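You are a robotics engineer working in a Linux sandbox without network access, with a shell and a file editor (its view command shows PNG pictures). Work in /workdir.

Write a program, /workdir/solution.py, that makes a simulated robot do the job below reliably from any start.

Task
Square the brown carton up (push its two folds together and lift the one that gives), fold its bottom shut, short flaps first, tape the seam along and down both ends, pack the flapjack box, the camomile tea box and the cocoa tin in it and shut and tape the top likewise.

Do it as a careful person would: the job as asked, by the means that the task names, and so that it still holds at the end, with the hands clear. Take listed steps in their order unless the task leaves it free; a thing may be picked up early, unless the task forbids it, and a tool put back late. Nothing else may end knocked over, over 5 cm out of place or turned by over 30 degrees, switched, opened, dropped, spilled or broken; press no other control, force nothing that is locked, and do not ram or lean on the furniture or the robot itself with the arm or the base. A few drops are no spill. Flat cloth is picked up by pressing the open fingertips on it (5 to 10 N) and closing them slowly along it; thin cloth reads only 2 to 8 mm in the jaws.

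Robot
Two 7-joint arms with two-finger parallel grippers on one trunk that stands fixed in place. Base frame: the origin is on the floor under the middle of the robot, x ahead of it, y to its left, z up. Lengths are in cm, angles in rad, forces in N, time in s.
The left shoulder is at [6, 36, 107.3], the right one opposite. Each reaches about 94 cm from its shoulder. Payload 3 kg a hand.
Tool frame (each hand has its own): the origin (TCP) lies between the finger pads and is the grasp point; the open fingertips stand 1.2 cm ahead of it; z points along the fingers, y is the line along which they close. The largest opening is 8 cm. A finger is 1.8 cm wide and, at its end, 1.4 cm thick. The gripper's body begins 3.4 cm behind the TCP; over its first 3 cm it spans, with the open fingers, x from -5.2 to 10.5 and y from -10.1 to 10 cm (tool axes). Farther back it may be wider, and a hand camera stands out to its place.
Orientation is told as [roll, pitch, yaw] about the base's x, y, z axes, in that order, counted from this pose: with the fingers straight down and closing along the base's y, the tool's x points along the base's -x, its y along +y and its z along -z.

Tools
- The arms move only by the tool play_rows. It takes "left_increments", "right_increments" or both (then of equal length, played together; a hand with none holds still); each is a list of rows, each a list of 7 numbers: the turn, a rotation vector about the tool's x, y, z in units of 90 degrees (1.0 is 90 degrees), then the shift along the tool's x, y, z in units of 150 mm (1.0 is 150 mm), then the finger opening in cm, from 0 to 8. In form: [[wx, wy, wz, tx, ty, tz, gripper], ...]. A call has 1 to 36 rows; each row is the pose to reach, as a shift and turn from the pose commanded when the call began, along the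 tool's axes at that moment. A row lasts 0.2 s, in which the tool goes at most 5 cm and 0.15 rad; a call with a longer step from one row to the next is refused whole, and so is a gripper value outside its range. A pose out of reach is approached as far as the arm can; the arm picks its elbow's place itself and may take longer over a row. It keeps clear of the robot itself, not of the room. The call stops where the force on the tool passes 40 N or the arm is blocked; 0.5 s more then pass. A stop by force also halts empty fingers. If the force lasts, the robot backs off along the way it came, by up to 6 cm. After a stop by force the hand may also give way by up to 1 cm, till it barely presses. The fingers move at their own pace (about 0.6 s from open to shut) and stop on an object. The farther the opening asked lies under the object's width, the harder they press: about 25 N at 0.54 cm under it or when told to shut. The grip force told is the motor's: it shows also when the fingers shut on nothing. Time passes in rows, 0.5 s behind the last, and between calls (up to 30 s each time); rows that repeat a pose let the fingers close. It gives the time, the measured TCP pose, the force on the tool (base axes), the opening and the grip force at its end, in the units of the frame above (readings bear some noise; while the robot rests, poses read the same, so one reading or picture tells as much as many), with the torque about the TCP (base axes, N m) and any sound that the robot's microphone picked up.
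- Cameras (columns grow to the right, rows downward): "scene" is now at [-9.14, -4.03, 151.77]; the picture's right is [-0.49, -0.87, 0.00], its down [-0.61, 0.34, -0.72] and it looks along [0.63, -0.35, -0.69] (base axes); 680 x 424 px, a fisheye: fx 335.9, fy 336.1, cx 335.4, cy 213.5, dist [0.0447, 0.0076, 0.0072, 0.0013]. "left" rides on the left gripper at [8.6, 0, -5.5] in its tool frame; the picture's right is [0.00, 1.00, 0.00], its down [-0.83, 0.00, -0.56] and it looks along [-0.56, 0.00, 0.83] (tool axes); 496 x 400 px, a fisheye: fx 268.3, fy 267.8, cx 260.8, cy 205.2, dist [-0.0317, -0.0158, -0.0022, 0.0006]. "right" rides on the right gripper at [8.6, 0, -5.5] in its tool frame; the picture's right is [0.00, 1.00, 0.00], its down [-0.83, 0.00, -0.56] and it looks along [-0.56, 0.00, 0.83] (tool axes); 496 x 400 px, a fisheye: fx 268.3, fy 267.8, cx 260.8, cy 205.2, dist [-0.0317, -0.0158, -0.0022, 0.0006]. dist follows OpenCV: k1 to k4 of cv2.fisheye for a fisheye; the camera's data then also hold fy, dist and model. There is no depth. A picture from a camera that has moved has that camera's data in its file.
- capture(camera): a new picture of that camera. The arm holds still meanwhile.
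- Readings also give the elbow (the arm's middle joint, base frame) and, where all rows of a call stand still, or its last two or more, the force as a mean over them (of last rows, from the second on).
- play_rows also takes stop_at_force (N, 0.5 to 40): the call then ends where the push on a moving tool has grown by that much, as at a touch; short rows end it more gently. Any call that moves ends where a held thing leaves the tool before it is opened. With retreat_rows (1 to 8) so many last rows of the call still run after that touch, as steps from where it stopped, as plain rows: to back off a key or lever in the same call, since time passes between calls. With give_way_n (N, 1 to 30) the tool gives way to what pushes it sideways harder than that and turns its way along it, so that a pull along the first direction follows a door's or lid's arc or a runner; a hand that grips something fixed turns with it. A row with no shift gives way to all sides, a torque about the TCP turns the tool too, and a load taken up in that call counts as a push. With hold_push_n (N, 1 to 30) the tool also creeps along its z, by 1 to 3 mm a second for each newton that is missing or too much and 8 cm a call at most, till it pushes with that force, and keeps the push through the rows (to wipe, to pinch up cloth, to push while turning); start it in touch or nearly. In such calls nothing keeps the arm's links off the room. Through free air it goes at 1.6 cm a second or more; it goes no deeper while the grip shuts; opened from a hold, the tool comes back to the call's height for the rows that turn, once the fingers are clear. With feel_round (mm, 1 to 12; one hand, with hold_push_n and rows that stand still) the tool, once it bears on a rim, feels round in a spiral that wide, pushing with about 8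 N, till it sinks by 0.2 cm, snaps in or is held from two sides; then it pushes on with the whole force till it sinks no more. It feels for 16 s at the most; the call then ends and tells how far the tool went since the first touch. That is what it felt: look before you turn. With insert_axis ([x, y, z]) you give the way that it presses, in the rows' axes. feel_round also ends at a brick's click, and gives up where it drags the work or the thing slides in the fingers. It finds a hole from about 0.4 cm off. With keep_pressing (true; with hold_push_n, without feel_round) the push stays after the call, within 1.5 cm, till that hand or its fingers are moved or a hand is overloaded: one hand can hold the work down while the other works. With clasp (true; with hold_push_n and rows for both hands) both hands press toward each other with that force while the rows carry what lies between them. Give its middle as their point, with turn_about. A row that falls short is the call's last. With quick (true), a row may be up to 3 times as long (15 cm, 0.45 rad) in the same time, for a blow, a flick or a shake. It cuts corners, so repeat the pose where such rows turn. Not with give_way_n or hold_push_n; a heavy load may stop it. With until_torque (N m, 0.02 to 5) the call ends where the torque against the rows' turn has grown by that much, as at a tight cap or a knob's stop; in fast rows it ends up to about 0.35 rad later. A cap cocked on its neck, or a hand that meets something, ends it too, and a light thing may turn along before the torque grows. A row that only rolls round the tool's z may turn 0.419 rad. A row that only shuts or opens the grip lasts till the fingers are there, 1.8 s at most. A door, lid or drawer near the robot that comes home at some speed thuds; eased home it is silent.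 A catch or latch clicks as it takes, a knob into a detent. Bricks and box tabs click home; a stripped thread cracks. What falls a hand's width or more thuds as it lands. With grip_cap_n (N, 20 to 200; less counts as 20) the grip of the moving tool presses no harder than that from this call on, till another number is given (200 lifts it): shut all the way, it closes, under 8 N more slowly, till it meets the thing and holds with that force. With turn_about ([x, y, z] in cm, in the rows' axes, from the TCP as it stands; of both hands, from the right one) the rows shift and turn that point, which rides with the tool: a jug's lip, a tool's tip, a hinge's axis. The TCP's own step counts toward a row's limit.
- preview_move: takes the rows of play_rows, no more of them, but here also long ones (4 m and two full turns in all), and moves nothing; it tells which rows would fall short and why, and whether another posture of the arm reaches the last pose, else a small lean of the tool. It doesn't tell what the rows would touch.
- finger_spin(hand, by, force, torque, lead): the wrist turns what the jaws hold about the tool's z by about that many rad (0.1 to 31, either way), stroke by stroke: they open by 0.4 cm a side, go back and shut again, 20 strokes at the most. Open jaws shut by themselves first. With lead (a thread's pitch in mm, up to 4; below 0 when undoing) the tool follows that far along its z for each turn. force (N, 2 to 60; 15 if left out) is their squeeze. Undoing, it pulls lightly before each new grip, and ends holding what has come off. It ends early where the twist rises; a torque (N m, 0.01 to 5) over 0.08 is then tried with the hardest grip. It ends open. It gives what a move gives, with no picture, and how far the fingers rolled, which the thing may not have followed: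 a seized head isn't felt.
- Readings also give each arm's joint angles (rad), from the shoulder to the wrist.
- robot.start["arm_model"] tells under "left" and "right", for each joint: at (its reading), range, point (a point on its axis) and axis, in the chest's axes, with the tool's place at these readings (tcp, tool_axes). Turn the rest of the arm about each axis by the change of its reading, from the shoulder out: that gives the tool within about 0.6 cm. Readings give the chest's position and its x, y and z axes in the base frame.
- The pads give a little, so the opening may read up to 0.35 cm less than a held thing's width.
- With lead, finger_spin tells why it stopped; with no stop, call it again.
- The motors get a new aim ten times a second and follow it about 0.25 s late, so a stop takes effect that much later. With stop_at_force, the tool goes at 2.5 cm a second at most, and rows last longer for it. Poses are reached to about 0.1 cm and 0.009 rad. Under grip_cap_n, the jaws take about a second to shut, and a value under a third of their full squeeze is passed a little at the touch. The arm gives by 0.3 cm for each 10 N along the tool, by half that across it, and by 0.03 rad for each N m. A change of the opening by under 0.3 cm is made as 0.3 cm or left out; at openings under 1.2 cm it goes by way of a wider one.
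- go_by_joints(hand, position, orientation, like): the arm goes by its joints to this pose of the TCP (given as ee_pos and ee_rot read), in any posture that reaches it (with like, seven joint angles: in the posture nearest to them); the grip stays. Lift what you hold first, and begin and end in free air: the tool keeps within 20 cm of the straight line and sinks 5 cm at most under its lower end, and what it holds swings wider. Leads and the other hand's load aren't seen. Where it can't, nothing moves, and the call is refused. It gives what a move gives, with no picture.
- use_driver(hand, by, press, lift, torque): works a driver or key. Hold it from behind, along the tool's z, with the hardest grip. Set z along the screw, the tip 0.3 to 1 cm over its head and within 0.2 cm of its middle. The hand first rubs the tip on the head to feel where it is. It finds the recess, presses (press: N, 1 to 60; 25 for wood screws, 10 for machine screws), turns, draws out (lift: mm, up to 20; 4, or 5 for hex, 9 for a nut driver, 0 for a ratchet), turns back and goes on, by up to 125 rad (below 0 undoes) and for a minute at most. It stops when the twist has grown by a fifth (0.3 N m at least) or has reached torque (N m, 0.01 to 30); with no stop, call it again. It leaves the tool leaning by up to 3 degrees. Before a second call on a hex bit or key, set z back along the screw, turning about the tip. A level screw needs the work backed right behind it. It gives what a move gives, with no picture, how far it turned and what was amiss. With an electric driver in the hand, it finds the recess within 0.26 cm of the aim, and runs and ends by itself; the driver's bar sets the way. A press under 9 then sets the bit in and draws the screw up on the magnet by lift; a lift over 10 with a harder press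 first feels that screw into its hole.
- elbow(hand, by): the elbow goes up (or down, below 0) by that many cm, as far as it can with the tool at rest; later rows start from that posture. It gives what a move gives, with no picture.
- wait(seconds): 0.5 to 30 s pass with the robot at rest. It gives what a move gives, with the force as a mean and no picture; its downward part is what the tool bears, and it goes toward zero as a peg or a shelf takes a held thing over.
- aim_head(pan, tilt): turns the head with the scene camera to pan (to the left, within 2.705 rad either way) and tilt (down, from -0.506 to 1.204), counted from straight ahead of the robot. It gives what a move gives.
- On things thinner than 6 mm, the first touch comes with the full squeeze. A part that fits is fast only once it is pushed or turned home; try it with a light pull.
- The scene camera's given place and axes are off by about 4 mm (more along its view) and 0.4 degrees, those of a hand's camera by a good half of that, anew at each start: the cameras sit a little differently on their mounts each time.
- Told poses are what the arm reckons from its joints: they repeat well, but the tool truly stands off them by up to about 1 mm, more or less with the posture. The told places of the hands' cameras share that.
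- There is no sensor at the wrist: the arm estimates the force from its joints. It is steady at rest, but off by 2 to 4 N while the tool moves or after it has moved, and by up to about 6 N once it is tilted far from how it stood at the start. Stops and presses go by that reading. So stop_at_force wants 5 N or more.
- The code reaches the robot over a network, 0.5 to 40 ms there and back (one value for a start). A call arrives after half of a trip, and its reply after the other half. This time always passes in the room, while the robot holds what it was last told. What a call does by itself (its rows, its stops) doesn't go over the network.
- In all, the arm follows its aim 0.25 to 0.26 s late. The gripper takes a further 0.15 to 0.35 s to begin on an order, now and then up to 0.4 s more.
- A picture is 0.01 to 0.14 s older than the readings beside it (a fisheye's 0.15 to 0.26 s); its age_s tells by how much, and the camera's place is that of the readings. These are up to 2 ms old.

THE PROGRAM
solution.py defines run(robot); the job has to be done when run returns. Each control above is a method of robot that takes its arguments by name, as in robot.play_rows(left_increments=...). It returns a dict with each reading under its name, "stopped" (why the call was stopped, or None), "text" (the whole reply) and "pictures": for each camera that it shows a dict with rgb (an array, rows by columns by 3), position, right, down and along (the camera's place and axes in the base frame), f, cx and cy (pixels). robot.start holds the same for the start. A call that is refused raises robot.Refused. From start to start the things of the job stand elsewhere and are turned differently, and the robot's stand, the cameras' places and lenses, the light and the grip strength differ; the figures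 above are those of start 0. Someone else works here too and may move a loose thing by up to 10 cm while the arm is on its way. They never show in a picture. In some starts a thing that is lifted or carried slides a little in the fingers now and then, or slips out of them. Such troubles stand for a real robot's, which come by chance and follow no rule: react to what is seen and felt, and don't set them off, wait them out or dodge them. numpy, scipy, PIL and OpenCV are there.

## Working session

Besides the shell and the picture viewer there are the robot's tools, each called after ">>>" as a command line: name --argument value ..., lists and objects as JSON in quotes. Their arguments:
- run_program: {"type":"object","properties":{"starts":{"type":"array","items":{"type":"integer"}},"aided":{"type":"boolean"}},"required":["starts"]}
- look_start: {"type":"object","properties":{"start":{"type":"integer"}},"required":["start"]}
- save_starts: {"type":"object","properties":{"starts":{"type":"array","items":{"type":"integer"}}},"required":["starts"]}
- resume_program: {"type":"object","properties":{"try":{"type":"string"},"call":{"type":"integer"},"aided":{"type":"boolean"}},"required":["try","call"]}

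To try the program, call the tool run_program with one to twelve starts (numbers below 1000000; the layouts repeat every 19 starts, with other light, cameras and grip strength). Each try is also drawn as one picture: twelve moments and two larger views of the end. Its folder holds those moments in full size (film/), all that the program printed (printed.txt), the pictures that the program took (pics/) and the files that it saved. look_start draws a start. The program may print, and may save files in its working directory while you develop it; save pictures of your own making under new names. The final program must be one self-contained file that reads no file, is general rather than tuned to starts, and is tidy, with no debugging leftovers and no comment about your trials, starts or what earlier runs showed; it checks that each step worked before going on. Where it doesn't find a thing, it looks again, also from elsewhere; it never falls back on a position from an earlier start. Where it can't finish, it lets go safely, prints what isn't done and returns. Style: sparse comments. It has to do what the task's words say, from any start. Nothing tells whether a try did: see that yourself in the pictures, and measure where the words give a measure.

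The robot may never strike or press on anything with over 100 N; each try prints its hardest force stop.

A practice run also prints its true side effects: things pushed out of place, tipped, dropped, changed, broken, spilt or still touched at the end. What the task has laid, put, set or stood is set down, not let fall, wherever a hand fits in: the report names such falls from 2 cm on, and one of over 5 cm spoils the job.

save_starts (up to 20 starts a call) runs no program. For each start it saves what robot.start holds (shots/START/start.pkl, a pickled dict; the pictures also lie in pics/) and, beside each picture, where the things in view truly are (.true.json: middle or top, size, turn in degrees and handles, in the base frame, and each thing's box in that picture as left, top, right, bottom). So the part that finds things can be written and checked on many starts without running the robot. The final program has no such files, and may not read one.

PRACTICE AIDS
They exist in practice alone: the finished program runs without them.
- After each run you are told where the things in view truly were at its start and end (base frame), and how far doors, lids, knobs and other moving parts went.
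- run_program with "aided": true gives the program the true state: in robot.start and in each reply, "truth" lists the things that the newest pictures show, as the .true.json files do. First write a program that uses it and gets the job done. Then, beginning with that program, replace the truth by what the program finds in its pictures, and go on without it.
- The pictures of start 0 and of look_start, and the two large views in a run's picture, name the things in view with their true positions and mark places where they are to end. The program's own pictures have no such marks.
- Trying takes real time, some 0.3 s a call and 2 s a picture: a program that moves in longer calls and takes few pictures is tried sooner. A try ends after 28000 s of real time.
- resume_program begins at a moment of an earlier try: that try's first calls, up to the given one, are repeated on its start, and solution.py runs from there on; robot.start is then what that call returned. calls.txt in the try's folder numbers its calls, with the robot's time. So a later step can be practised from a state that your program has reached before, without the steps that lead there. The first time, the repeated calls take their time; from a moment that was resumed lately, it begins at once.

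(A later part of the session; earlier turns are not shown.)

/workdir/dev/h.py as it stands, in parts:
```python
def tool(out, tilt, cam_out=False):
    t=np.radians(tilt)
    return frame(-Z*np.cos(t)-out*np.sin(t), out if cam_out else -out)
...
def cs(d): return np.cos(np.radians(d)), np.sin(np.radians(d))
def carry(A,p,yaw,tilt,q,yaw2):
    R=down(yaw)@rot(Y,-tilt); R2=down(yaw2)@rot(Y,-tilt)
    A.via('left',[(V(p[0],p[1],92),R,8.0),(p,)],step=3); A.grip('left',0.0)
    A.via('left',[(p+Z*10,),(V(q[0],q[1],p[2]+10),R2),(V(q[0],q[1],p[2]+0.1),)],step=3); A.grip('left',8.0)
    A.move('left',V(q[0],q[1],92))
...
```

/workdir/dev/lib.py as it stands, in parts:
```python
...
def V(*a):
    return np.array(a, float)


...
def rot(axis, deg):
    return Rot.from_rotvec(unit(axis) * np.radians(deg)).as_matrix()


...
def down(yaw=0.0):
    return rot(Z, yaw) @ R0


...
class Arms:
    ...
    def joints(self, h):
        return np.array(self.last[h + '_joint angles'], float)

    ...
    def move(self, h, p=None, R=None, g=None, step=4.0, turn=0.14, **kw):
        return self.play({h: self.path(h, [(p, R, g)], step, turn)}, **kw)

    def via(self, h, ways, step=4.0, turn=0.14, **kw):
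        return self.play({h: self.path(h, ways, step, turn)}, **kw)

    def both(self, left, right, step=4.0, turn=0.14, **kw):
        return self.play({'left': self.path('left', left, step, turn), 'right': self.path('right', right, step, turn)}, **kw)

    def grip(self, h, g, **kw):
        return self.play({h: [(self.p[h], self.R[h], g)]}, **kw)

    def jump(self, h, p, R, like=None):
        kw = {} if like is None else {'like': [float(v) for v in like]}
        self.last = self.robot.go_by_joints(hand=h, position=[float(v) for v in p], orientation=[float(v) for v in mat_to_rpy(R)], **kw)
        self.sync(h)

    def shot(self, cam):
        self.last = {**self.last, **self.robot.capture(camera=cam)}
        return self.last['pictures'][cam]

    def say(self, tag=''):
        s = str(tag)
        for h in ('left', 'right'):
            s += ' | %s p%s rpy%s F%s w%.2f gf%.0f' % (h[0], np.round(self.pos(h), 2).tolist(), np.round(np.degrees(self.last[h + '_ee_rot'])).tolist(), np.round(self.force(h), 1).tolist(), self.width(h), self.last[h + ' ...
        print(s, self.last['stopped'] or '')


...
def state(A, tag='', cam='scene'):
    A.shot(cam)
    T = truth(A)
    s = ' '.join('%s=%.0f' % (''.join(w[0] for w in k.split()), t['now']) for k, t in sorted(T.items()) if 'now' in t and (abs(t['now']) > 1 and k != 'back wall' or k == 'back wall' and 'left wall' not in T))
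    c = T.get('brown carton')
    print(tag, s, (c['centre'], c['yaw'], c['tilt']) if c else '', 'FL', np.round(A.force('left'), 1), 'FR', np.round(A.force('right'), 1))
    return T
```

```bash
cd /workdir && for f in 13 14 15 16 17; do echo "#### e$f"; cat dev/e$f.py; done; cat dev/kin.py dev/off.py dev/tile.py
```

```text
#### e13
def run(robot):
    A = Arms(robot)
    M,s=standing(A); t=np.cross(Z,s); yaw=np.degrees(np.arctan2(s[1],s[0]))
    gy=28; u=rot(Z,gy)@X; v=np.cross(Z,u)
    g=V(81.9,-57.9,76.9)-4.6*u-1.5*v
    A.move('right',V(62,-38,108))
    A.jump('right',V(70,-55,95),down(gy),like=[-0.25,0.7,0,1.6,0,0.9,-0.8])
    R=down(yaw)@rot(Y,-40); tip=R@V(0.9,0,1.2)
    p=M-s*7.5+Z*19-tip
    A.via('left',[(V(*A.p['left'][:2],108),),(p+Z*10,R,5.0),(p+Z*5.5,)])
    A.via('left',[(p+Z*3,None,3.5),(p+Z*1,None,2.5),(p-Z*0.1,)],step=0.5); state(A,'held')
    A.move('left',p-Z*0.9,step=0.5); state(A,'held'); M,s=standing(A); t=np.cross(Z,s)
    A.via('right',[(g+Z*8,None,6.0),(g,)],step=2); A.grip('right',0.0)
    r=V(66,-44,76.9)
    A.via('right',[(g+(r-g)*k,down(gy+(-100-gy)*k)) for k in (.33,.66,1)],step=2,turn=0.1); show(A,'turned')
    A.grip('right',5.0)
    r=r+rot(Z,-100)@X*0.4
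    A.move('right',r,down(-100)@rot(Y,BETA),step=0.5); A.say('tilted'); A.grip('right',0.0); show(A,'regrip')
    A.via('right',[(p,R@rot(Y,BETA)) for p,R in [gun_lift(r,-100,th) for th in (5,15,25,35,45,55)]],step=2,turn=0.1); show(A,'raised')
    P=M+s*14+Z*14
    q,Rg=gp(P,t,-30)
    A.via('right',[(q-t*22+Z*3,gp(P,t,0)[1]),(q-t*10,Rg),(q,)],step=3,turn=0.1); show(A,'ready')
    print(A.last.keys(), A.joints('right'))
#### e14
def run(robot):
    A = Arms(robot)
    M=V(61.2,-2.55,74); s=rot(Z,-33)@X; t=np.cross(Z,s); top=92.85
    A.g['left']=2.5
    if A.width('right')<1: return
    A.move('left',A.p['left']-Z*0.9,step=0.3)
    def G(x,z,l,step=0.5,**kw):
        held=A.p['left'],A.R['left']
        st=A.move('right',*gp(M+s*x+Z*(top-74+z),t,l),step=step,turn=0.06 if step<1 else 0.12,**kw)
        F=A.force('right'); T=rot(Y,BETA)@A.ori('right').T@np.array(A.last['right_torque'])
        q=roller_at(A)-M
        print('%.1f %.1f %d:'%(x,z,l),'F%.0f,%.0f T%.2f w%.2f q%.2f,%.2f L%.0f,%.0f %s'%(F@s,F[2],T[2],A.width('right'),q@s,q[2]+74-top,A.force('left')@s,A.force('left')[2],heard(A)),'stop' if st else '')
        if st: A.sync('left'); A.move('left',*held)
        return q@s,q[2]+74-top
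    G(13.3,-5,-70,2)
    x,z=G(11.8,-5,-70,0.1,stop_at_force=5)
    w=x-1.2; x-=0.35
    G(x,-5,-70); G(x,-3.5,-74); G(x,-2,-78); G(x,-0.1,-82)
    for a,l in ((30,-58),(60,-28),(90,0)): G(w+0.88*cs(a)[0],0.88*cs(a)[1]+0.05,l)
    z=0.93
    G(7,z,2); G(3,z,2); show(A,'mid')
    A.via('left',[(A.p['left']+Z*2.5,),(A.p['left']+Z*6-s*3+t*6,)],step=1)
    R=tool(t,50,True); q=M+t*6.3+Z*(top-74)-R@V(0.9,0,1.2)
    A.via('left',[(q+Z*5+t*6,R,4.0),(q+Z*0.5,)]); A.move('left',q-Z*0.6,step=0.3); A.say()
    G(-4,z,2,.8); G(-10.5,z,2,.8); G(-12.3,z,2); G(-13.3,z,20,1); G(-13.5,-0.3,82,1)
    x,_=G(-11.8,-0.3,82,0.1,stop_at_force=5); x+=0.35
    G(x,-0.3,82); G(x,-2,82); G(x,-4,82); G(x,-5.5,82); G(x-0.3,-5.5,60,1); G(x-0.3,-5.5,48); G(x-0.3,-5.5,42); G(x-0.3,-5.5,36); G(x-3,-5.5,36,1); G(x-3,3,20,2)
    show(A,'done')
    A.move('left',q+Z*3+t*4)
    A.via('right',[(A.p['right']-t*20+s*10,)],step=2)
    pl,Rl=look_pose(M+t*12+Z*24-s*22,M+Z*17-s*11,Z)
    A.move('left',pl,Rl); show(A,'look','left')
    pl2,Rl2=look_pose(M+t*16+Z*25,M+Z*17,Z)
    pl,Rl=look_pose(M+t*17+Z*22+s*17,M+Z*15+s*6,Z)
    A.via('left',[(pl2+Z*3,Rl2),(pl,Rl)]); show(A,'look','left'); A.shot('scene')
#### e15
def run(robot):
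    A = Arms(robot)
    M=V(61.2,-2.55,74); s=rot(Z,-33)@X; t=np.cross(Z,s); top=92.85
    A.g['left']=4.0
    if A.width('right')<1: return
    def G(x,z,l,step=0.5,**kw):
        st=A.move('right',*gp(M+s*x+Z*(top-74+z),t,l),step=step,turn=0.06 if step<1 else 0.12,**kw)
        F=A.force('right'); T=rot(Y,BETA)@A.ori('right').T@np.array(A.last['right_torque'])
        q=roller_at(A)-M
        print('%.1f %.1f %d:'%(x,z,l),'F%.0f,%.0f T%.2f w%.2f q%.2f,%.2f %s'%(F@s,F[2],T[2],A.width('right'),q@s,q[2]+74-top,heard(A)),'stop' if st else '')
    for l in (70,60,52,45,38,31,24): G(-11.85,-5.5,l)
    G(-14,-5.5,30); G(-17,-5.5,30); G(-20,-5,30,1); G(-20,3,10,2)
    A.move('left',A.p['left']+Z*8+t*6)
    r=V(66,-44,76.9)
    low=[(p,R@rot(Y,BETA)) for p,R in [gun_lift(r,-100,th) for th in (55,45,35,25,15,5,0)]]
    A.via('right',[(A.p['right']-t*18+s*14,),(low[0][0]+Z*6,low[0][1]),low[0]],step=3,turn=0.1)
    A.via('right',low[1:],step=2,turn=0.1); A.grip('right',6.0); show(A,'down')
    A.move('right',A.p['right']+Z*20)
    M,s=standing(A); t=np.cross(Z,s)
    RR=frame(t,-Z); RL=frame(-t*cs(35)[0]-Z*cs(35)[1],Z)
    C=M+Z*(85.5-74)
    def both(th,z,gap):
        c=V(C[0],C[1],z)
        return (c+t*(7.85+gap)-RL@V(0.9,0,1.2),RL,0.0),(c-t*(7.85+1.2+gap),RR@rot(Z,th),8.0)
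    l,r=both(0,85.5,4)
    A.jump('right',r[0]-t*5+Z*12,RR,like=[-0.45,0.7,0.55,2.35,2.1,1.2,-3.1]); print(A.joints('right'))
    A.both([(l[0]+Z*12,RL,0.0),l],[(r[0]+Z*2,RR,8.0),r],step=3)
    for gap in (0.5,-0.1,-0.35):
        l,r=both(0,85.5,gap); A.both([l],[r],step=0.5); A.say(gap)
    def zc(th):
        co,si=cs(th); return 74+max(11.5*co,-7.35*co)+11.35*abs(si)+0.8
    for ths in ((0,15,30,45),(60,75,90),(105,120,135),(150,165,180)):
        w=[both(th,zc(th),-0.35) for th in ths]
        A.both([a for a,b in w],[b for a,b in w],step=2,turn=0.12); state(A,ths[-1]); print(A.joints('right'))
    l,r=both(180,81.35,-0.35); A.both([l],[r],step=0.4); state(A,'set')
    l,r=both(180,81.35,3); A.both([l],[r],step=1); standing(A,'free')
    A.both([(l[0]+Z*22+t*4,)],[(r[0]+Z*22-t*4,)]); pose_of(A)
#### e16
def run(robot):
    A = Arms(robot)
    M=V(62.5,-3.45,74); s=rot(Z,-29)@X; t=np.cross(Z,s)
    RR=frame(t,-Z); RL=tool(t,60,True)
    def both(th,z,gap):
        c=V(M[0],M[1],z)
        return (c+t*(7.85+gap)-RL@V(-0.9,0,1.2),RL,0.0),(c-t*(7.85+1.2+gap),RR@rot(Z,th),8.0)
    l,r=both(0,85.5,4)
    A.both([(l[0]+Z*10,RL,0.0),l],[(r[0]+Z*2,RR,8.0),r],step=3); print(A.joints('left'),A.joints('right'))
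    for gap in (0.5,-0.1,-0.35):
        l,r=both(0,85.5,gap); A.both([l],[r],step=0.5); A.say(gap)
    def zc(th):
        co,si=cs(th); return 74+max(11.5*co,-7.35*co)+11.35*abs(si)+0.8
    for ths in ((0,15,30,45),(60,75,90),(105,120,135),(150,165,180)):
        pl,pr=[],[]
        for th in np.arange(ths[0]-(10 if ths[0] else 0),ths[-1]+1,5):
            l,r=both(th,zc(th),-0.35); pl.append(l); pr.append(r)
        A.play({'left':pl,'right':pr}); state(A,ths[-1]); print(A.joints('right'))
    l,r=both(180,81.35,-0.35); A.both([l],[r],step=0.4); state(A,'set')
    l,r=both(180,81.35,3); A.both([l],[r],step=1); state(A,'free')
    A.both([(l[0]+Z*22+t*4,)],[(r[0]+Z*22-t*4,)]); pose_of(A)
#### e17
def run(robot):
    A = Arms(robot)
    M=V(62.65,-3.5,74); s=rot(Z,-29)@X; t=np.cross(Z,s)
    def out_pose(d,half,zh,phi,r,tilt=0):
        R=tool(d,tilt,True); co,si=cs(phi)
        return M+d*(half+r*si)+Z*(zh-74+r*co)-R@V(0.9,0,1.2),R,0.0
    for dl,half,zh in ((t,7.5,85.3),(-s,11,84.95)):
        f=lambda d,phi,r=6: out_pose(d,half,zh,phi,r)
        up=lambda w,h: (w[0]+Z*h,)+w[1:]
        if half<8:
            A.jump('right',*up(f(-dl,-6),14)[:2],like=[0,0.3,0.2,2.1,0,1.2,0])
        A.both([up(f(dl,-6),10),f(dl,-6)],[up(f(-dl,-6),10),f(-dl,-6)],step=3); print(A.joints('left'),A.joints('right'))
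        for phi in (10,30,50,70,90,110,125):
            A.both([f(dl,phi)],[f(-dl,phi)],step=0.8); state(A,phi)
            if A.last['stopped'] or abs(A.force('left')).max()>20: break
        for p in np.arange(phi-20,20,-20):
            A.both([f(dl,p)],[f(-dl,p)],step=1)
        A.both([(A.p['left']+Z*10,)],[(A.p['right']+Z*10,)]); state(A,'rest')
    A.both([(V(55,28,110),)],[(V(55,-35,110),)]); state(A,'rest')
import pickle, sys
sys.path.insert(0,'/workdir/dev')
from lib import *
S=pickle.load(open('/workdir/shots/1/start.pkl','rb'))
M=S['arm_model']; CH=V(0,0,107.3)
def rv(a,t):
    K=np.array([[0,-a[2],a[1]],[a[2],0,-a[0]],[-a[1],a[0],0]])
    return np.eye(3)+np.sin(t)*K+(1-np.cos(t))*K@K
class Kin:
    def __init__(s,h):
        m=M[h]; s.h=h
        s.at=np.array(m['at']); s.rng=np.array(m['range']); s.pt=np.array(m['point'])+CH
        s.ax=np.array([unit(a) for a in m['axis']]); s.tcp=np.array(m['tcp'])+CH
        s.R=Rot.from_matrix(np.array(m['tool_axes']).T).as_matrix()
    def fk(s,q,full=False):
        R=np.eye(3); t=np.zeros(3); P=[];Ax=[]
        for i in range(7):
            P.append(R@s.pt[i]+t); Ax.append(R@s.ax[i])
            Ri=rv(s.ax[i],q[i]-s.at[i]); t=R@(s.pt[i]-Ri@s.pt[i])+t; R=R@Ri
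        p=R@s.tcp+t; Rt=R@s.R
        return (p,Rt,np.array(P),np.array(Ax)) if full else (p,Rt)
    def ik(s,p,R,q0,pull=None,it=80,margin=0.08):
        q=np.array(q0,float); lo,hi=s.rng[:,0]+margin,s.rng[:,1]-margin
        for k in range(it):
            pp,RR,P,Ax=s.fk(q,True)
            e=np.r_[(p-pp)/30,Rot.from_matrix(R@RR.T).as_rotvec()]
            J=np.vstack([np.cross(Ax,pp-P).T/30,Ax.T])
            Ji=J.T@np.linalg.inv(J@J.T+1e-3*np.eye(6))
            dq=Ji@e
            if k<it-10:
                u=(2*q-lo-hi)/(hi-lo); g=-0.25*u**7
                if pull is not None: g=g+0.1*(pull-q)
                dq+=(np.eye(7)-Ji@J)@g
            n=np.abs(dq).max()
            if n>0.3: dq*=0.3/n
            q=np.clip(q+dq,lo,hi)
        pp,RR=s.fk(q)
        return q,np.linalg.norm(p-pp),np.degrees(angle_between(R,RR))
    def margin(s,q): return np.minimum(q-s.rng[:,0],s.rng[:,1]-q)
    def sols(s,p,R,n=24,seed=0):
        rg=np.random.default_rng(seed); out=[]
        for i in range(n):
            q0=s.at if i==0 else rg.uniform(s.rng[:,0],s.rng[:,1])*0.7+0.3*s.rng.mean(1)
            q,e,a=s.ik(p,R,q0)
            if e<0.1 and a<0.5 and all(np.abs(q-o).max()>0.5 for o in out): out.append(q)
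        return out
    def show(s,q,tag=''):
        p,R,P,_=s.fk(q,True)
        print(tag,s.h[0],'q',np.round(q,2),'m%.2f@%d'%(s.margin(q).min(),s.margin(q).argmin()+1),'elbow',np.round(P[3]),'wrist',np.round(P[4]))
K={h:Kin(h) for h in ('left','right')}
def track(h,poses,q0=None,verbose=True,names=None):
    k=K[h]
    if q0 is None:
        S_=k.sols(*poses[0]); 
        if not S_: print(h,'no start'); return
        q0=min(S_,key=lambda q:np.abs(q-k.at)[:3].sum())
    q=q0
    for i,(p,R) in enumerate(poses):
        q,e,a=k.ik(p,R,q)
        if verbose: k.show(q,'%s %s'%(names[i] if names else i,'' if e<0.1 and a<0.5 else 'FAIL %.1f %.0f'%(e,a)))
    return q
import json, sys, glob
sys.path.insert(0, '/workdir/dev')
from lib import *
from PIL import Image, ImageDraw
def load(f):
    f=f.replace('.png','')
    d=json.load(open(f+'.json'))
    for k in ('position','right','down','along','dist'): d[k]=np.array(d[k],float)
    d['rgb']=np.array(Image.open(f+'.png').convert('RGB'))
    return d
def grid(im, a0, b0, res, step=1, lab=2):
    im=Image.fromarray(im); D=ImageDraw.Draw(im,'RGBA')
    for k in range(int(np.ceil(a0)), int(a0+im.width*res)+1):
        if k%step==0:
            D.line([((k-a0)/res,0),((k-a0)/res,im.height)],fill=(0,255,255,110 if k%5==0 else 40))
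            if k%lab==0: D.text(((k-a0)/res+2,0),str(k),fill=(255,255,0))
    for k in range(int(np.ceil(b0)), int(b0+im.height*res)+1):
        if k%step==0:
            D.line([(0,(k-b0)/res),(im.width,(k-b0)/res)],fill=(0,255,255,110 if k%5==0 else 40))
            if k%lab==0: D.text((0,(k-b0)/res+1),str(k),fill=(255,255,0))
    return np.array(im)
def save(im,f='/tmp/a.png'): Image.fromarray(im).save(f)
import sys
from PIL import Image, ImageDraw
# usage: tile.py out cols scale files...
out, cols, sc = sys.argv[1], int(sys.argv[2]), float(sys.argv[3])
ims=[]
for f in sys.argv[4:]:
    crop=None
    if '@' in f:
        f,c=f.split('@'); crop=tuple(int(v) for v in c.split(','))
    im=Image.open(f).convert('RGB')
    if crop: im=im.crop(crop)
    im=im.resize((int(im.width*sc),int(im.height*sc)),Image.LANCZOS)
    ImageDraw.Draw(im).text((3,3),f.split('/')[-1],fill=(255,255,0))
    ims.append(im)
w=max(i.width for i in ims); h=max(i.height for i in ims)
M=Image.new('RGB',(w*cols,h*((len(ims)+cols-1)//cols)))
for i,im in enumerate(ims): M.paste(im,((i%cols)*w,(i//cols)*h))
M.save(out)
```

```bash
cd /workdir && ls runs/043_start1 runs/043_start1/film runs/043_start1/pics | head -80; cat runs/043_start1/printed.txt | head -60; cat shots/1/pics/*scene.true.json | head -c 5000
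```

```text
runs/043_start1:
calls.txt
film
film.png
pics
printed.txt
solution.py

runs/043_start1/film:
00_349s.png
01_376s.png
02_383s.png
03_386s.png
04_388s.png
05_389s.png
06_397s.png
07_404s.png
08_407s.png
09_412s.png
10_416s.png
11_419s.png

runs/043_start1/pics:
364_scene.json
364_scene.png
368_scene.json
368_scene.png
370_scene.json
370_scene.png
372_scene.json
372_scene.png
374_scene.json
374_scene.png
376_scene.json
376_scene.png
378_scene.json
378_scene.png
380_scene.json
380_scene.png
387_scene.json
387_scene.png
390_scene.json
390_scene.png
392_scene.json
392_scene.png
394_scene.json
394_scene.png
396_scene.json
396_scene.png
398_scene.json
398_scene.png
403_scene.json
403_scene.png
405_scene.json
405_scene.png
[-0.216  0.843  0.956  1.592 -0.752  1.108 -1.145] [-0.072  0.403  0.571  2.004 -0.291  0.813 -0.398]
10 bbf=90 btf=-8 fbf=90 ftf=-9 lbf=90 lw=87 rw=87 ([59.2, -10.3, 79.7], 151.0, 90) FL [-1.  -1.9  0.8] FR [1.4 6.  1.9]
30 bbf=90 btf=-26 fbf=90 ftf=-27 lbf=90 lw=87 rw=87 ([59.2, -10.3, 79.7], 151.0, 90) FL [-3.3 -4.6  3. ] FR [1.8 7.4 2.9]
50 bbf=90 btf=-47 fbf=90 ftf=-48 lbf=90 lw=87 rw=87 ([59.2, -10.3, 79.7], 151.0, 90) FL [-3.  -3.6  4.2] FR [-0.8  6.1  3.1]
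70 bbf=90 btf=-69 fbf=90 ftf=-69 lbf=90 lw=87 rw=87 ([59.2, -10.3, 79.7], 151.0, 90) FL [-1.3 -0.8  6.1] FR [-1.1  5.2  3.6]
90 bbf=90 btf=-89 fbf=90 ftf=-90 lbf=90 lw=87 rw=87 ([59.2, -10.3, 79.7], 151.0, 90) FL [ 0.1 -0.2  5.3] FR [-2.8  0.1  5.6]
110 bbf=90 btf=-118 fbf=90 ftf=-118 lbf=90 lw=87 rw=87 ([59.2, -10.3, 79.7], 151.0, 90) FL [-1.9  0.8  8.7] FR [-2.2  0.9  8.2]
125 bbf=90 btf=-139 fbf=90 ftf=-140 lbf=90 lw=87 rw=87 ([59.2, -10.3, 79.7], 151.0, 90) FL [1.4 4.3 4.5] FR [-4.2 -3.2  3.5]
rest bbf=90 btf=-71 fbf=90 ftf=-72 lbf=90 lw=87 rw=87 ([59.2, -10.4, 79.7], 151.0, 90) FL [-0.5  0.6  0.2] FR [-0.5  3.3 -1.8]
SHORT left [54.4  1.1 92.1] [ 57.4   1.8 102.1] 22 ['n: row 10 (row 10: the arm would meet the other arm; short by 1.0 cm and 0.122 rad)']
[-0.284  0.415  0.974  1.859 -0.389  1.07  -0.042] [-0.291  0.658  0.918  1.534 -0.545  1.22  -1.665]
10 bbf=90 btf=-71 fbf=90 ftf=-72 lbf=90 lw=87 rw=87 ([59.2, -10.0, 79.7], 151.0, 90) FL [-0.6 -0.3  4.2] FR [-1.2  0.8 -1.4]
30 bbf=90 btf=-70 fbf=90 ftf=-72 lbf=90 lw=87 rw=87 ([58.9, -9.9, 79.7], 151.0, 90) FL [0.3 0.7 4.8] FR [-0.6  1.5 -2.4]
50 bbf=90 btf=-70 fbf=90 ftf=-72 lbf=90 lw=87 rw=87 ([58.9, -9.8, 79.7], 151.0, 90) FL [1.  0.8 4.7] FR [ 0.2  0.6 -0.3]
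70 bbf=90 btf=-70 fbf=90 ftf=-72 lbf=90 lw=87 rw=87 ([58.8, -9.8, 79.7], 151.0, 90) FL [0.4 1.5 0.6] FR [ 0.2  1.8 -1. ]
90 bbf=90 btf=-70 fbf=90 ftf=-72 lbf=90 ltf=-7 lw=87 rtf=-4 rw=87 ([58.8, -9.8, 79.7], 151.0, 90) FL [-0.5  3.3 30. ] FR [-3.3 -1.1 20.1]
rest bbf=90 btf=-70 fbf=90 ftf=-72 lbf=90 ltf=-1 lw=87 rw=87 ([58.8, -9.8, 79.7], 151.0, 90) FL [0.7 0.4 0.3] FR [-1.   1.4  1. ]
rest btf=-70 ftf=-72 ltf=-1 lw=87 rw=87 ([58.8, -9.8, 79.7], 151.0, 90) FL [-1.2 -0.2 -0.7] FR [0.8 1.2 0. ]
{"time_s": 0.0, "things": [{"name": "brown carton", "centre": [66.6, -15.1, 74.2], "size": [22.0, 11.1, 0.4], "yaw": -87.0, "tilt": 0, "foot_top_z": [74.0, 74.3]}, {"name": "flapjack box", "centre": [71.8, 6.3, 76.1], "size": [13.0, 4.6, 4.2], "yaw": 152.0, "tilt": 0, "foot_top_z": [74.0, 78.2], "box": [193, 214, 223, 254]}, {"name": "brown carton inside", "top": [61.7, -15.3, 81.8], "size": [20.8, 13.8], "yaw": -87.0}, {"name": "camomile tea box", "centre": [86.4, 13.5, 76.4], "size": [11.0, 5.2, 4.8], "yaw": -152.0, "tilt": 0, "foot_top_z": [74.0, 78.8], "box": [167, 195, 198, 226]}, {"name": "cocoa tin", "centre": [60.6, 16.3, 76.8], "size": [5.4, 5.4, 5.6], "yaw": 78.0, "tilt": 0, "foot_top_z": [74.0, 79.6], "box": [169, 254, 193, 281]}, {"name": "brown carton back bottom flap", "centre": [58.1, -30.5, 75.1], "handles": [[55.3, -34.3, 75.1]], "moves": "turns", "axis": [0.06, -1.0, 0.0], "pivot": [61.9, -30.3, 75.1], "now": 0.0, "shut_open": [90.0, 0.0], "box": [295, 211, 367, 249]}, {"name": "brown carton back wall", "centre": [67.5, -30.0, 75.1], "moves": "turns", "axis": [-1.0, -0.06, 0.0], "pivot": [68.1, -41.0, 74.9], "now": 178.0, "shut_open": [90.0, 0.0], "box": [280, 191, 355, 233]}, {"name": "brown carton front bottom flap", "centre": [57.3, -15.6, 74.2], "handles": [[54.1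, -12.2, 74.2]], "moves": "turns", "axis": [-0.06, 1.0, 0.0], "pivot": [61.1, -15.4, 74.2], "now": 0.0, "shut_open": [90.0, 0.0], "box": [257, 234, 323, 270]}, {"name": "brown carton back top flap", "centre": [76.8, -29.5, 75.1], "handles": [[79.8, -29.3, 75.1]], "moves": "turns", "axis": [-0.06, 1.0, 0.0], "pivot": [73.0, -29.7, 75.1], "now": 0.0, "shut_open": [90.0, 0.0], "box": [274, 179, 338, 211]}, {"name": "brown carton left bottom flap", "centre": [57.5, -12.0, 74.8], "handles": [[54.6, -14.6, 74.9]], "moves": "turns", "axis": [0.06, -1.0, 0.03], "pivot": [61.3, -11.8, 74.8], "now": 0.0, "shut_open": [90.0, 0.0], "box": [249, 233, 301, 268]}, {"name": "brown carton left wall", "centre": [66.4, -11.5, 74.8], "moves": "turns", "axis": [-1.0, -0.06, 0.0], "pivot": [66.9, -19.0, 74.9], "now": 2.0, "shut_open": [90.0, 0.0], "box": [239, 212, 294, 251]}, {"name": "brown carton front top flap", "centre": [76.0, -14.5, 74.2], "handles": [[79.0, -14.4, 74.2]], "moves": "turns", "axis": [0.06, -1.0, 0.0], "pivot": [72.2, -14.7, 74.2], "now": 0.0, "shut_open": [90.0, 0.0]}, {"name": "brown carton left top flap", "centre": [75.4, -11.0, 74.8], "handles": [[78.4, -10.9, 74.8]], "moves": "turns", "axis": [-0.06, 1.0, -0.03], "pivot": [71.6, -11.3, 74.8], "now": 0.0, "shut_open": [90.0, 0.0], "box": [235, 199, 280, 227]}, {"name": "red tape gun", "centre": [81.9, -57.9, 76.9], "size": [30.7, 12.5, 5.8], "yaw": 28.0, "tilt": 0, "foot_top_z": [74.0, 79.8], "handles": [[74.4, -63.8, 76.9]], "box": [346, 141, 409, 180]}]}
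```

View /workdir/runs/043_start1/film.png

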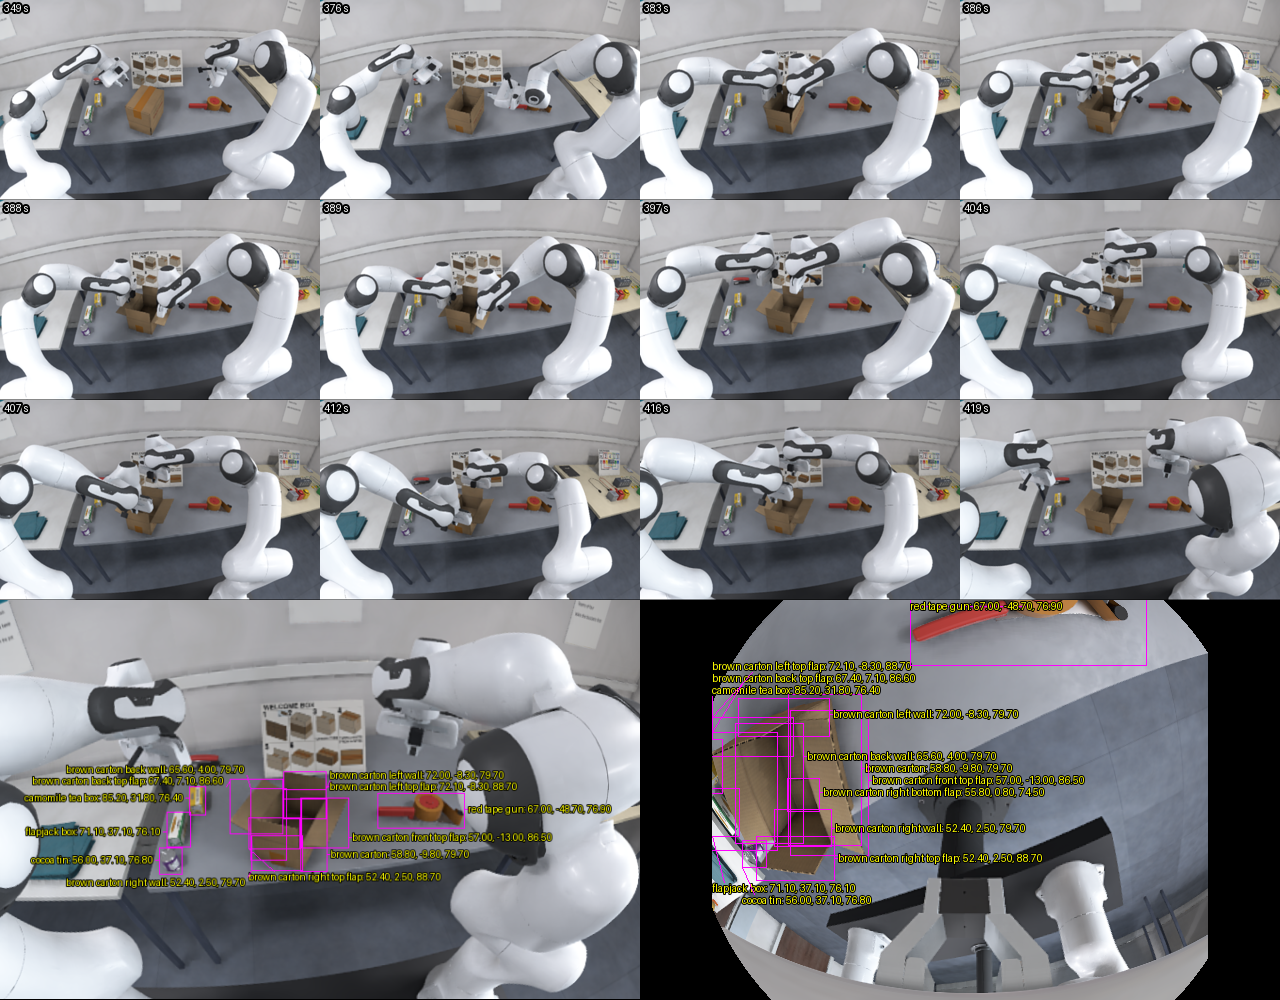

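```bash
cd /workdir && cat >> dev/h.py <<'EOF'
def upright(A,tag=''):
    T=state(A,tag); f=T['brown carton']; s=rot(Z,f['yaw'])@X; s=s*np.sign(s[0]); t=np.cross(Z,s)
    c=V(*f['centre'][:2],74)
    if 'back wall' in T: M=(c+V(*T['back wall']['centre'][:2],74))/2
    else: M=c+t*7.68*np.sign((V(62,-3,74)-c)@t)
    print('   M',np.round(M,2),'items',{k[:4]:(round((V(*v['centre'])-M)@s,1),round((V(*v['centre'])-M)@t,1),v['centre'][2],v['tilt']) for k,v in T.items() if k in('cocoa tin','flapjack box','camomile tea box') and np.linalg.norm(V(*v['centre'])-M)<16})
    return M,s,t
def out_pose(M,d,half,zh,phi,r=6,tilt=0):
    R=tool(d,tilt,True); co,si=cs(phi)
    return M+d*(half+r*si)+Z*(zh-74+r*co)-R@V(0.9,0,1.2),R,0.0
def up(w,h): return (w[0]+Z*h,)+tuple(w[1:])
EOF
cat > dev/e18.py <<'EOF'
def run(robot):
    A = Arms(robot)
    M=V(62.65,-3.5,74); s=rot(Z,-29)@X; t=np.cross(Z,s)
    f=lambda d,phi: out_pose(M,d,7.5,85.3,phi)
    A.jump('right',*up(f(-t,-6),14)[:2],like=[0,0.3,0.2,2.1,0,1.2,0])
    A.both([up(f(t,-6),10),f(t,-6)],[up(f(-t,-6),10),f(-t,-6)],step=3)
    ph=(10,30,50,70,90,110)
    A.both([f(t,p) for p in ph],[f(-t,p) for p in ph],step=0.8); state(A,'spread')
    ph=(90,70,50)
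    A.both([f(t,p) for p in ph],[f(-t,p) for p in ph],step=1)
    A.both([(A.p['left']+Z*12,),(V(60,25,104),down(30))],[(A.p['right']+Z*12,),(V(55,-42,110),down(0))])
    M,s,t=upright(A,'rest'); yaw=np.degrees(np.arctan2(t[1],t[0]))
    def fetch(p,R,g):
        A.via('left',[(V(p[0],p[1],100),R,g),(p+Z*4,)]); A.move('left',p,step=1.5); A.grip('left',0.0); A.say('grip')
        A.move('left',V(p[0],p[1],101))
    def enter(q,R):
        A.move('left',V(q[0],q[1],101),R); A.move('left',V(q[0],q[1],91),step=2); A.move('left',q+Z*1,step=1); A.say('in')
    P=rot(Y,25)
    fetch(V(56,37.1,79.2),down(yaw)@P,8.0)
    R=down(yaw)@P; q=M-t*1.5+Z*7
    enter(q,R); upright(A,'in')
    def rolled(ph,lift=0):
        co,si=cs(ph); return M-t*1.5+s*6.0*si+Z*(0.9+5.2*co+2.7*si+lift),rot(t,-ph)@R
    for ph in (12,24,35):
        A.move('left',*rolled(ph,0.8),step=0.7,turn=0.08); A.say(ph)
    A.move('left',*rolled(35),step=0.4); A.say('low'); upright(A); print(A.joints('left'))
    A.grip('left',8.0); upright(A,'open')
    A.via('left',[rolled(35,3),rolled(18,3.5),rolled(0,4)],step=1,turn=0.1); A.say('unrolled')
    A.via('left',[(V(*A.p['left'][:2],101),),(V(66,30,101),down(0)@P)]); M,s,t=upright(A,'tin')
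    yaw=np.degrees(np.arctan2(t[1],t[0]))
    fetch(V(71.1-1.5,37.1,77.8),down(0)@P,8.0)
    q=M-t*1.5+Z*(0.4+3.8); enter(q,down(yaw)@P); A.move('left',q+Z*0.1,step=0.4); A.say('low'); upright(A); A.shot('left')
    A.grip('left',5.6); A.move('left',V(q[0],q[1],101),step=2); A.move('left',V(75,28,101),down(7))
    carry(A,V(85.2,31.8,77.5)-rot(Z,7)@X*0,7,25,(64,33),7)
    M,s,t=upright(A,'flapjack'); yaw=np.degrees(np.arctan2(t[1],t[0]))
    P=rot(Y,10)
    fetch(V(64,33,78.4),down(7)@P,8.0)
    q=M+Z*(0.4+4.2+4.4); enter(q,down(yaw)@P); A.move('left',q+Z*0.1,step=0.4); A.say('low')
    A.grip('left',6.5); A.move('left',V(q[0],q[1],101),step=2); A.shot('left'); A.move('left',V(58,25,104),down(30)); upright(A,'tea')
EOF
cat dev/lib.py dev/h.py dev/e18.py > solution.py
```

```text
(no output)
```

>>> resume_program --try "042_start1" --call 309 --aided true

```text
start 1: the program ran to its end; ended at 473 s after 57 calls; force stops 2, the hardest at 50 N; side effects: flapjack box was let fall 3 cm into its place; cocoa tin was let fall 4 cm into its place; picture: runs/044_start1/film.png
truly, at the start (base frame, cm): brown carton middle [66.6, -15.1, 74.2], turned -87.0 degrees; flapjack box middle [71.8, 6.3, 76.1], turned 152.0 degrees; brown carton inside top [61.7, -15.3, 81.8], turned -87.0 degrees; camomile tea box middle [86.4, 13.5, 76.4], turned -152.0 degrees; cocoa tin middle [60.6, 16.3, 76.8], turned 78.0 degrees; brown carton back bottom flap middle [58.1, -30.5, 75.1], turned to 0.0 degrees (shut 90.0, open 0.0); brown carton back wall middle [67.5, -30.0, 75.1], turned to 178.0 degrees (shut 90.0, open 0.0); brown carton front bottom flap middle [57.3, -15.6, 74.2], turned to 0.0 degrees (shut 90.0, open 0.0); brown carton back top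 flap middle [76.8, -29.5, 75.1], turned to 0.0 degrees (shut 90.0, open 0.0); brown carton left bottom flap middle [57.5, -12.0, 74.8], turned to 0.0 degrees (shut 90.0, open 0.0); brown carton left wall middle [66.4, -11.5, 74.8], turned to 2.0 degrees (shut 90.0, open 0.0); brown carton front top flap middle [76.0, -14.5, 74.2], turned to 0.0 degrees (shut 90.0, open 0.0); brown carton left top flap middle [75.4, -11.0, 74.8], turned to 0.0 degrees (shut 90.0, open 0.0); red tape gun middle [81.9, -57.9, 76.9], turned 28.0 degrees
truly, at the end (base frame, cm): brown carton middle [59.5, -10.6, 79.7], turned 151.0 degrees; flapjack box middle [63.5, -3.8, 76.5], turned -119.0 degrees; camomile tea box middle [62.9, -3.6, 81.0], turned -119.0 degrees; cocoa tin middle [67.7, -7.2, 77.5], turned 78.0 degrees; brown carton back top flap middle [68.0, 6.0, 87.2], turned to -59.5 degrees (shut 90.0, open 0.0); brown carton right top flap middle [53.1, 1.7, 88.7], turned to -1.2 degrees (shut 90.0, open 0.0); brown carton back wall middle [66.4, 3.1, 79.7], turned to 92.6 degrees (shut 90.0, open 0.0); brown carton right wall middle [53.2, 1.7, 79.7], turned to 87.4 degrees (shut 90.0, open 0.0); red tape gun middle [67.0, -48.7, 76.9], turned -100.0 degrees; brown carton front top flap middle [57.9, -13.5, 87.3], turned to -59.0 degrees (shut 90.0, open 0.0); brown carton right bottom flap middle [56.6, -0.1, 74.5], turned to 89.7 degrees (shut 90.0, open 0.0); brown carton back bottom flap middle [64.5, -0.2, 74.2], turned to 90.0 degrees (shut 90.0, open 0.0); brown carton left top flap middle [72.8, -9.2, 88.7], turned to -1.4 degrees (shut 90.0, open 0.0); brown carton front bottom flap middle [61.4, -7.3, 74.2], turned to 90.0 degrees (shut 90.0, open 0.0); brown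 carton left wall middle [72.7, -9.2, 79.7], turned to 87.4 degrees (shut 90.0, open 0.0)
truly, parts that move: brown carton back bottom flap turns from 90 (shut) to 0 (open) degrees: 0 at the start, 0 to 90.1 on the way, 90 at the end; brown carton back wall turns from 90 (shut) to 0 (open) degrees: 178 at the start, 92.6 to 178 on the way, 92.6 at the end; brown carton front bottom flap turns from 90 (shut) to 0 (open) degrees: 0 at the start, 0 to 90.1 on the way, 90 at the end; brown carton back top flap turns from 90 (shut) to 0 (open) degrees: 0 at the start, -117.8 to 1.1 on the way, -59.5 at the end; brown carton left bottom flap turns from 90 (shut) to 0 (open) degrees: 0 at the start, 0 to 89.8 on the way, 89.7 at the end; brown carton left wall turns from 90 (shut) to 0 (open) degrees: 2 at the start, 2 to 87.4 on the way, 87.4 at the end; brown carton front top flap turns from 90 (shut) to 0 (open) degrees: 0 at the start, -117.1 to 0.5 on the way, -59 at the end; brown carton left top flap turns from 90 (shut) to 0 (open) degrees: 0 at the start, -3.9 to 0 on the way, -1.4 at the end
 the arm was blocked (hand on something outside); the commanded pose is now the measured one
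tin bbf=90 btf=-60 ftf=-59 ltf=-1 lw=87 rbf=90 rtf=-1 rw=87 ([59.2, -10.4, 79.7], 151.0, 90) FL [ 0.3 -0.6 -0.5] FR [-0.3  1.2 -0.9]
   M [62.65 -3.5  74.  ] items {'coco': (np.float64(5.3), np.float64(-0.6), 77.5, 0)}
grip | l p[69.43, 37.14, 77.65] rpy[0.0, 25.0, 0.0] F[0.3, 0.2, -0.5] w4.60 gf22 | r p[54.94, -42.05, 110.1] rpy[0.0, -0.0, -0.0] F[-1.3, 1.1, -1.3] w0.00 gf17 
in | l p[62.23, -5.09, 81.62] rpy[-3.0, 25.0, 59.0] F[-3.5, 2.1, 2.3] w4.60 gf22 | r p[54.95, -42.06, 110.11] rpy[0.0, -0.0, -0.0] F[-0.1, 1.2, -0.1] w0.00 gf17 stopped in row 12 (left hand): the force on the tool passed its limit at 50 N (the readings are from after the stop); the commanded pose is now the measured one
low | l p[62.37, -5.1, 81.51] rpy[-6.0, 25.0, 58.0] F[-2.3, 3.6, 4.6] w4.60 gf22 | r p[54.94, -42.06, 110.11] rpy[0.0, -0.0, -0.0] F[0.2, 1.1, -1.1] w0.00 gf17 stopped in row 7 (left hand): the force on the tool passed its limit at 49 N (the readings are from after the stop); the commanded pose is now the measured one
 bbf=90 btf=-60 ftf=-59 lbf=90 ltf=-1 lw=87 rbf=90 rtf=-1 rw=87 ([59.5, -10.6, 79.7], 151.0, 90) FL [-2.3  3.6  4.6] FR [ 0.2  1.1 -1.1]
   M [62.95 -3.75 74.  ] items {'flap': (np.float64(0.3), np.float64(0.1), 80.0, 5), 'coco': (np.float64(5.5), np.float64(-0.7), 77.5, 0)}
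flapjack bbf=90 btf=-60 fbf=90 ftf=-59 lbf=90 ltf=-1 lw=87 rbf=90 rtf=-1 rw=87 ([59.5, -10.6, 79.7], 151.0, 90) FL [ 0.4  1.2 -0.3] FR [-0.3  1.3 -1.3]
   M [62.95 -3.75 74.  ] items {'flap': (np.float64(0.5), np.float64(0.2), 76.5, 0), 'coco': (np.float64(5.8), np.float64(-0.7), 77.5, 0)}
grip | l p[63.89, 33.03, 78.42] rpy[0.0, 10.0, 7.0] F[-0.4, -0.9, 0.1] w5.05 gf21 | r p[54.94, -42.04, 110.11] rpy[0.0, -0.0, -0.0] F[-1.1, 0.9, -0.8] w0.00 gf18 
in | l p[62.85, -3.81, 83.92] rpy[0.0, 10.0, 61.0] F[-1.5, 0.6, 0.7] w5.05 gf22 | r p[54.92, -42.07, 110.11] rpy[0.0, -0.0, -0.0] F[-2.0, 2.4, -0.8] w0.00 gf17 
low | l p[62.86, -3.76, 82.98] rpy[1.0, 10.0, 61.0] F[0.0, 1.3, 1.1] w5.05 gf22 | r p[54.94, -42.07, 110.11] rpy[0.0, -0.0, -0.0] F[-2.1, 2.4, -0.8] w0.00 gf17 
tea bbf=90 btf=-60 fbf=90 ftf=-59 ltf=-1 lw=87 rbf=90 rtf=-1 rw=87 ([59.5, -10.6, 79.7], 151.0, 90) FL [-0.8 -0.1 -0.3] FR [-1.   1.  -1.4]
   M [62.95 -3.75 74.  ] items {'flap': (np.float64(0.5), np.float64(0.2), 76.5, 0), 'camo': (np.float64(-0.1), np.float64(0.1), 81.0, 0), 'coco': (np.float64(5.8), np.float64(-0.7), 77.5, 0)}
```

```bash
cd /workdir && cut -c1-330 runs/044_start1/printed.txt | head -22; ls runs/044_start1/pics | grep png
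```

```text
spread bbf=90 btf=-118 fbf=90 ftf=-117 lbf=90 lw=87 rbf=90 rw=87 ([59.2, -10.3, 79.7], 151.0, 90) FL [-1.7  0.8  7.8] FR [-1.8  1.6  5.9]
rest bbf=90 btf=-60 fbf=90 ftf=-59 lbf=90 lw=87 rbf=90 rw=87 ([59.2, -10.4, 79.7], 151.0, 90) FL [-0.4  0.3  0.5] FR [-0.8 -0.1 -1.7]
   M [62.65 -3.5  74.  ] items {}
grip | l p[56.14, 37.04, 79.02] rpy[-0.0, 25.0, 61.0] F[0.1, 3.7, 0.7] w5.36 gf23 | r p[54.96, -42.02, 110.12] rpy[0.0, -0.0, -0.0] F[-1.6, 2.0, -2.1] w0.00 gf17 
in | l p[61.9, -4.87, 81.93] rpy[-0.0, 25.0, 61.0] F[0.2, 2.1, 0.3] w5.36 gf22 | r p[54.96, -42.05, 110.11] rpy[0.0, -0.0, -0.0] F[-1.0, 2.7, -2.4] w0.00 gf17 
in bbf=90 btf=-60 ftf=-59 lbf=90 lw=87 rbf=90 rw=87 ([59.2, -10.4, 79.7], 151.0, 90) FL [0.2 2.1 0.3] FR [-1.   2.7 -2.4]
   M [62.65 -3.5  74.  ] items {'coco': (np.float64(0.0), np.float64(-1.6), 79.7, 0)}
12 | l p[63.08, -5.44, 81.27] rpy[-13.0, 25.0, 55.0] F[-0.8, 2.5, 0.8] w5.36 gf22 | r p[54.97, -42.05, 110.1] rpy[0.0, -0.0, -0.0] F[-0.9, 2.4, -1.9] w0.00 gf17 
24 | l p[64.23, -5.72, 82.41] rpy[-21.0, 23.0, 52.0] F[-0.9, 2.3, 0.9] w5.36 gf22 | r p[54.92, -42.06, 110.11] rpy[0.0, -0.0, -0.0] F[-0.4, 2.0, -1.9] w0.00 gf17 stopped in row 3 (left hand): the arm was blocked (hand on something outside); the commanded pose is now the measured one
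35 | l p[64.86, -5.78, 83.02] rpy[-24.0, 23.0, 52.0] F[-2.4, 3.7, 0.5] w5.36 gf22 | r p[54.93, -42.06, 110.11] rpy[0.0, -0.0, -0.0] F[-0.7, 2.4, -1.6] w0.00 gf18 stopped in row 3 (left hand): the arm was blocked (hand on something outside); the commanded pose is now the measured one
low | l p[65.51, -5.84, 83.66] rpy[-27.0, 22.0, 51.0] F[-3.2, 3.1, -1.5] w5.36 gf22 | r p[54.92, -42.06, 110.11] rpy[0.0, -0.0, -0.0] F[-0.4, 2.8, -1.9] w0.00 gf17 stopped in row 3 (left hand): the arm was blocked (hand on something outside); the commanded pose is now the measured one
 bbf=90 btf=-60 fbf=90 ftf=-59 lbf=90 ltf=-4 lw=87 rbf=90 rw=87 ([59.2, -10.4, 79.7], 151.0, 90) FL [-3.2  3.1 -1.5] FR [-0.4  2.8 -1.9]
   M [62.65 -3.5  74.  ] items {'coco': (np.float64(4.5), np.float64(-0.7), 81.6, 25)}
[-0.033  0.901  0.67   1.78  -0.106  0.227  1.405]
open bbf=90 btf=-60 fbf=90 ftf=-59 lbf=90 ltf=-4 lw=87 rbf=90 rw=87 ([59.2, -10.4, 79.7], 151.0, 90) FL [-2.2  2.7  0.2] FR [-0.4  2.9 -1.7]
   M [62.65 -3.5  74.  ] items {'coco': (np.float64(5.3), np.float64(-0.6), 77.5, 0)}
unrolled | l p[66.08, -5.81, 84.66] rpy[-31.0, 21.0, 49.0] F[-3.5, 4.7, 0.4] w7.94 gf0 | r p[54.92, -42.05, 110.11] rpy[0.0, -0.0, -0.0] F[0.0, 2.7, -2.7] w0.00 gf17 stopped in row 2 (left hand): the arm was blocked (hand on something outside); the commanded pose is now the measured one
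tin bbf=90 btf=-60 ftf=-59 ltf=-1 lw=87 rbf=90 rtf=-1 rw=87 ([59.2, -10.4, 79.7], 151.0, 90) FL [ 0.3 -0.6 -0.5] FR [-0.3  1.2 -0.9]
   M [62.65 -3.5  74.  ] items {'coco': (np.float64(5.3), np.float64(-0.6), 77.5, 0)}
grip | l p[69.43, 37.14, 77.65] rpy[0.0, 25.0, 0.0] F[0.3, 0.2, -0.5] w4.60 gf22 | r p[54.94, -42.05, 110.1] rpy[0.0, -0.0, -0.0] F[-1.3, 1.1, -1.3] w0.00 gf17 
in | l p[62.23, -5.09, 81.62] rpy[-3.0, 25.0, 59.0] F[-3.5, 2.1, 2.3] w4.60 gf22 | r p[54.95, -42.06, 110.11] rpy[0.0, -0.0, -0.0] F[-0.1, 1.2, -0.1] w0.00 gf17 stopped in row 12 (left hand): the force on the tool passed its limit at 50 N (the readings are from after the stop); the commanded pose is now the measured one
low | l p[62.37, -5.1, 81.51] rpy[-6.0, 25.0, 58.0] F[-2.3, 3.6, 4.6] w4.60 gf22 | r p[54.94, -42.06, 110.11] rpy[0.0, -0.0, -0.0] F[0.2, 1.1, -1.1] w0.00 gf17 stopped in row 7 (left hand): the force on the tool passed its limit at 49 N (the readings are from after the stop); the commanded pose is now the measured one
365_scene.png
369_scene.png
372_scene.png
380_scene.png
385_scene.png
387_scene.png
390_scene.png
399_scene.png
400_left.png
409_scene.png
420_left.png
422_scene.png
```

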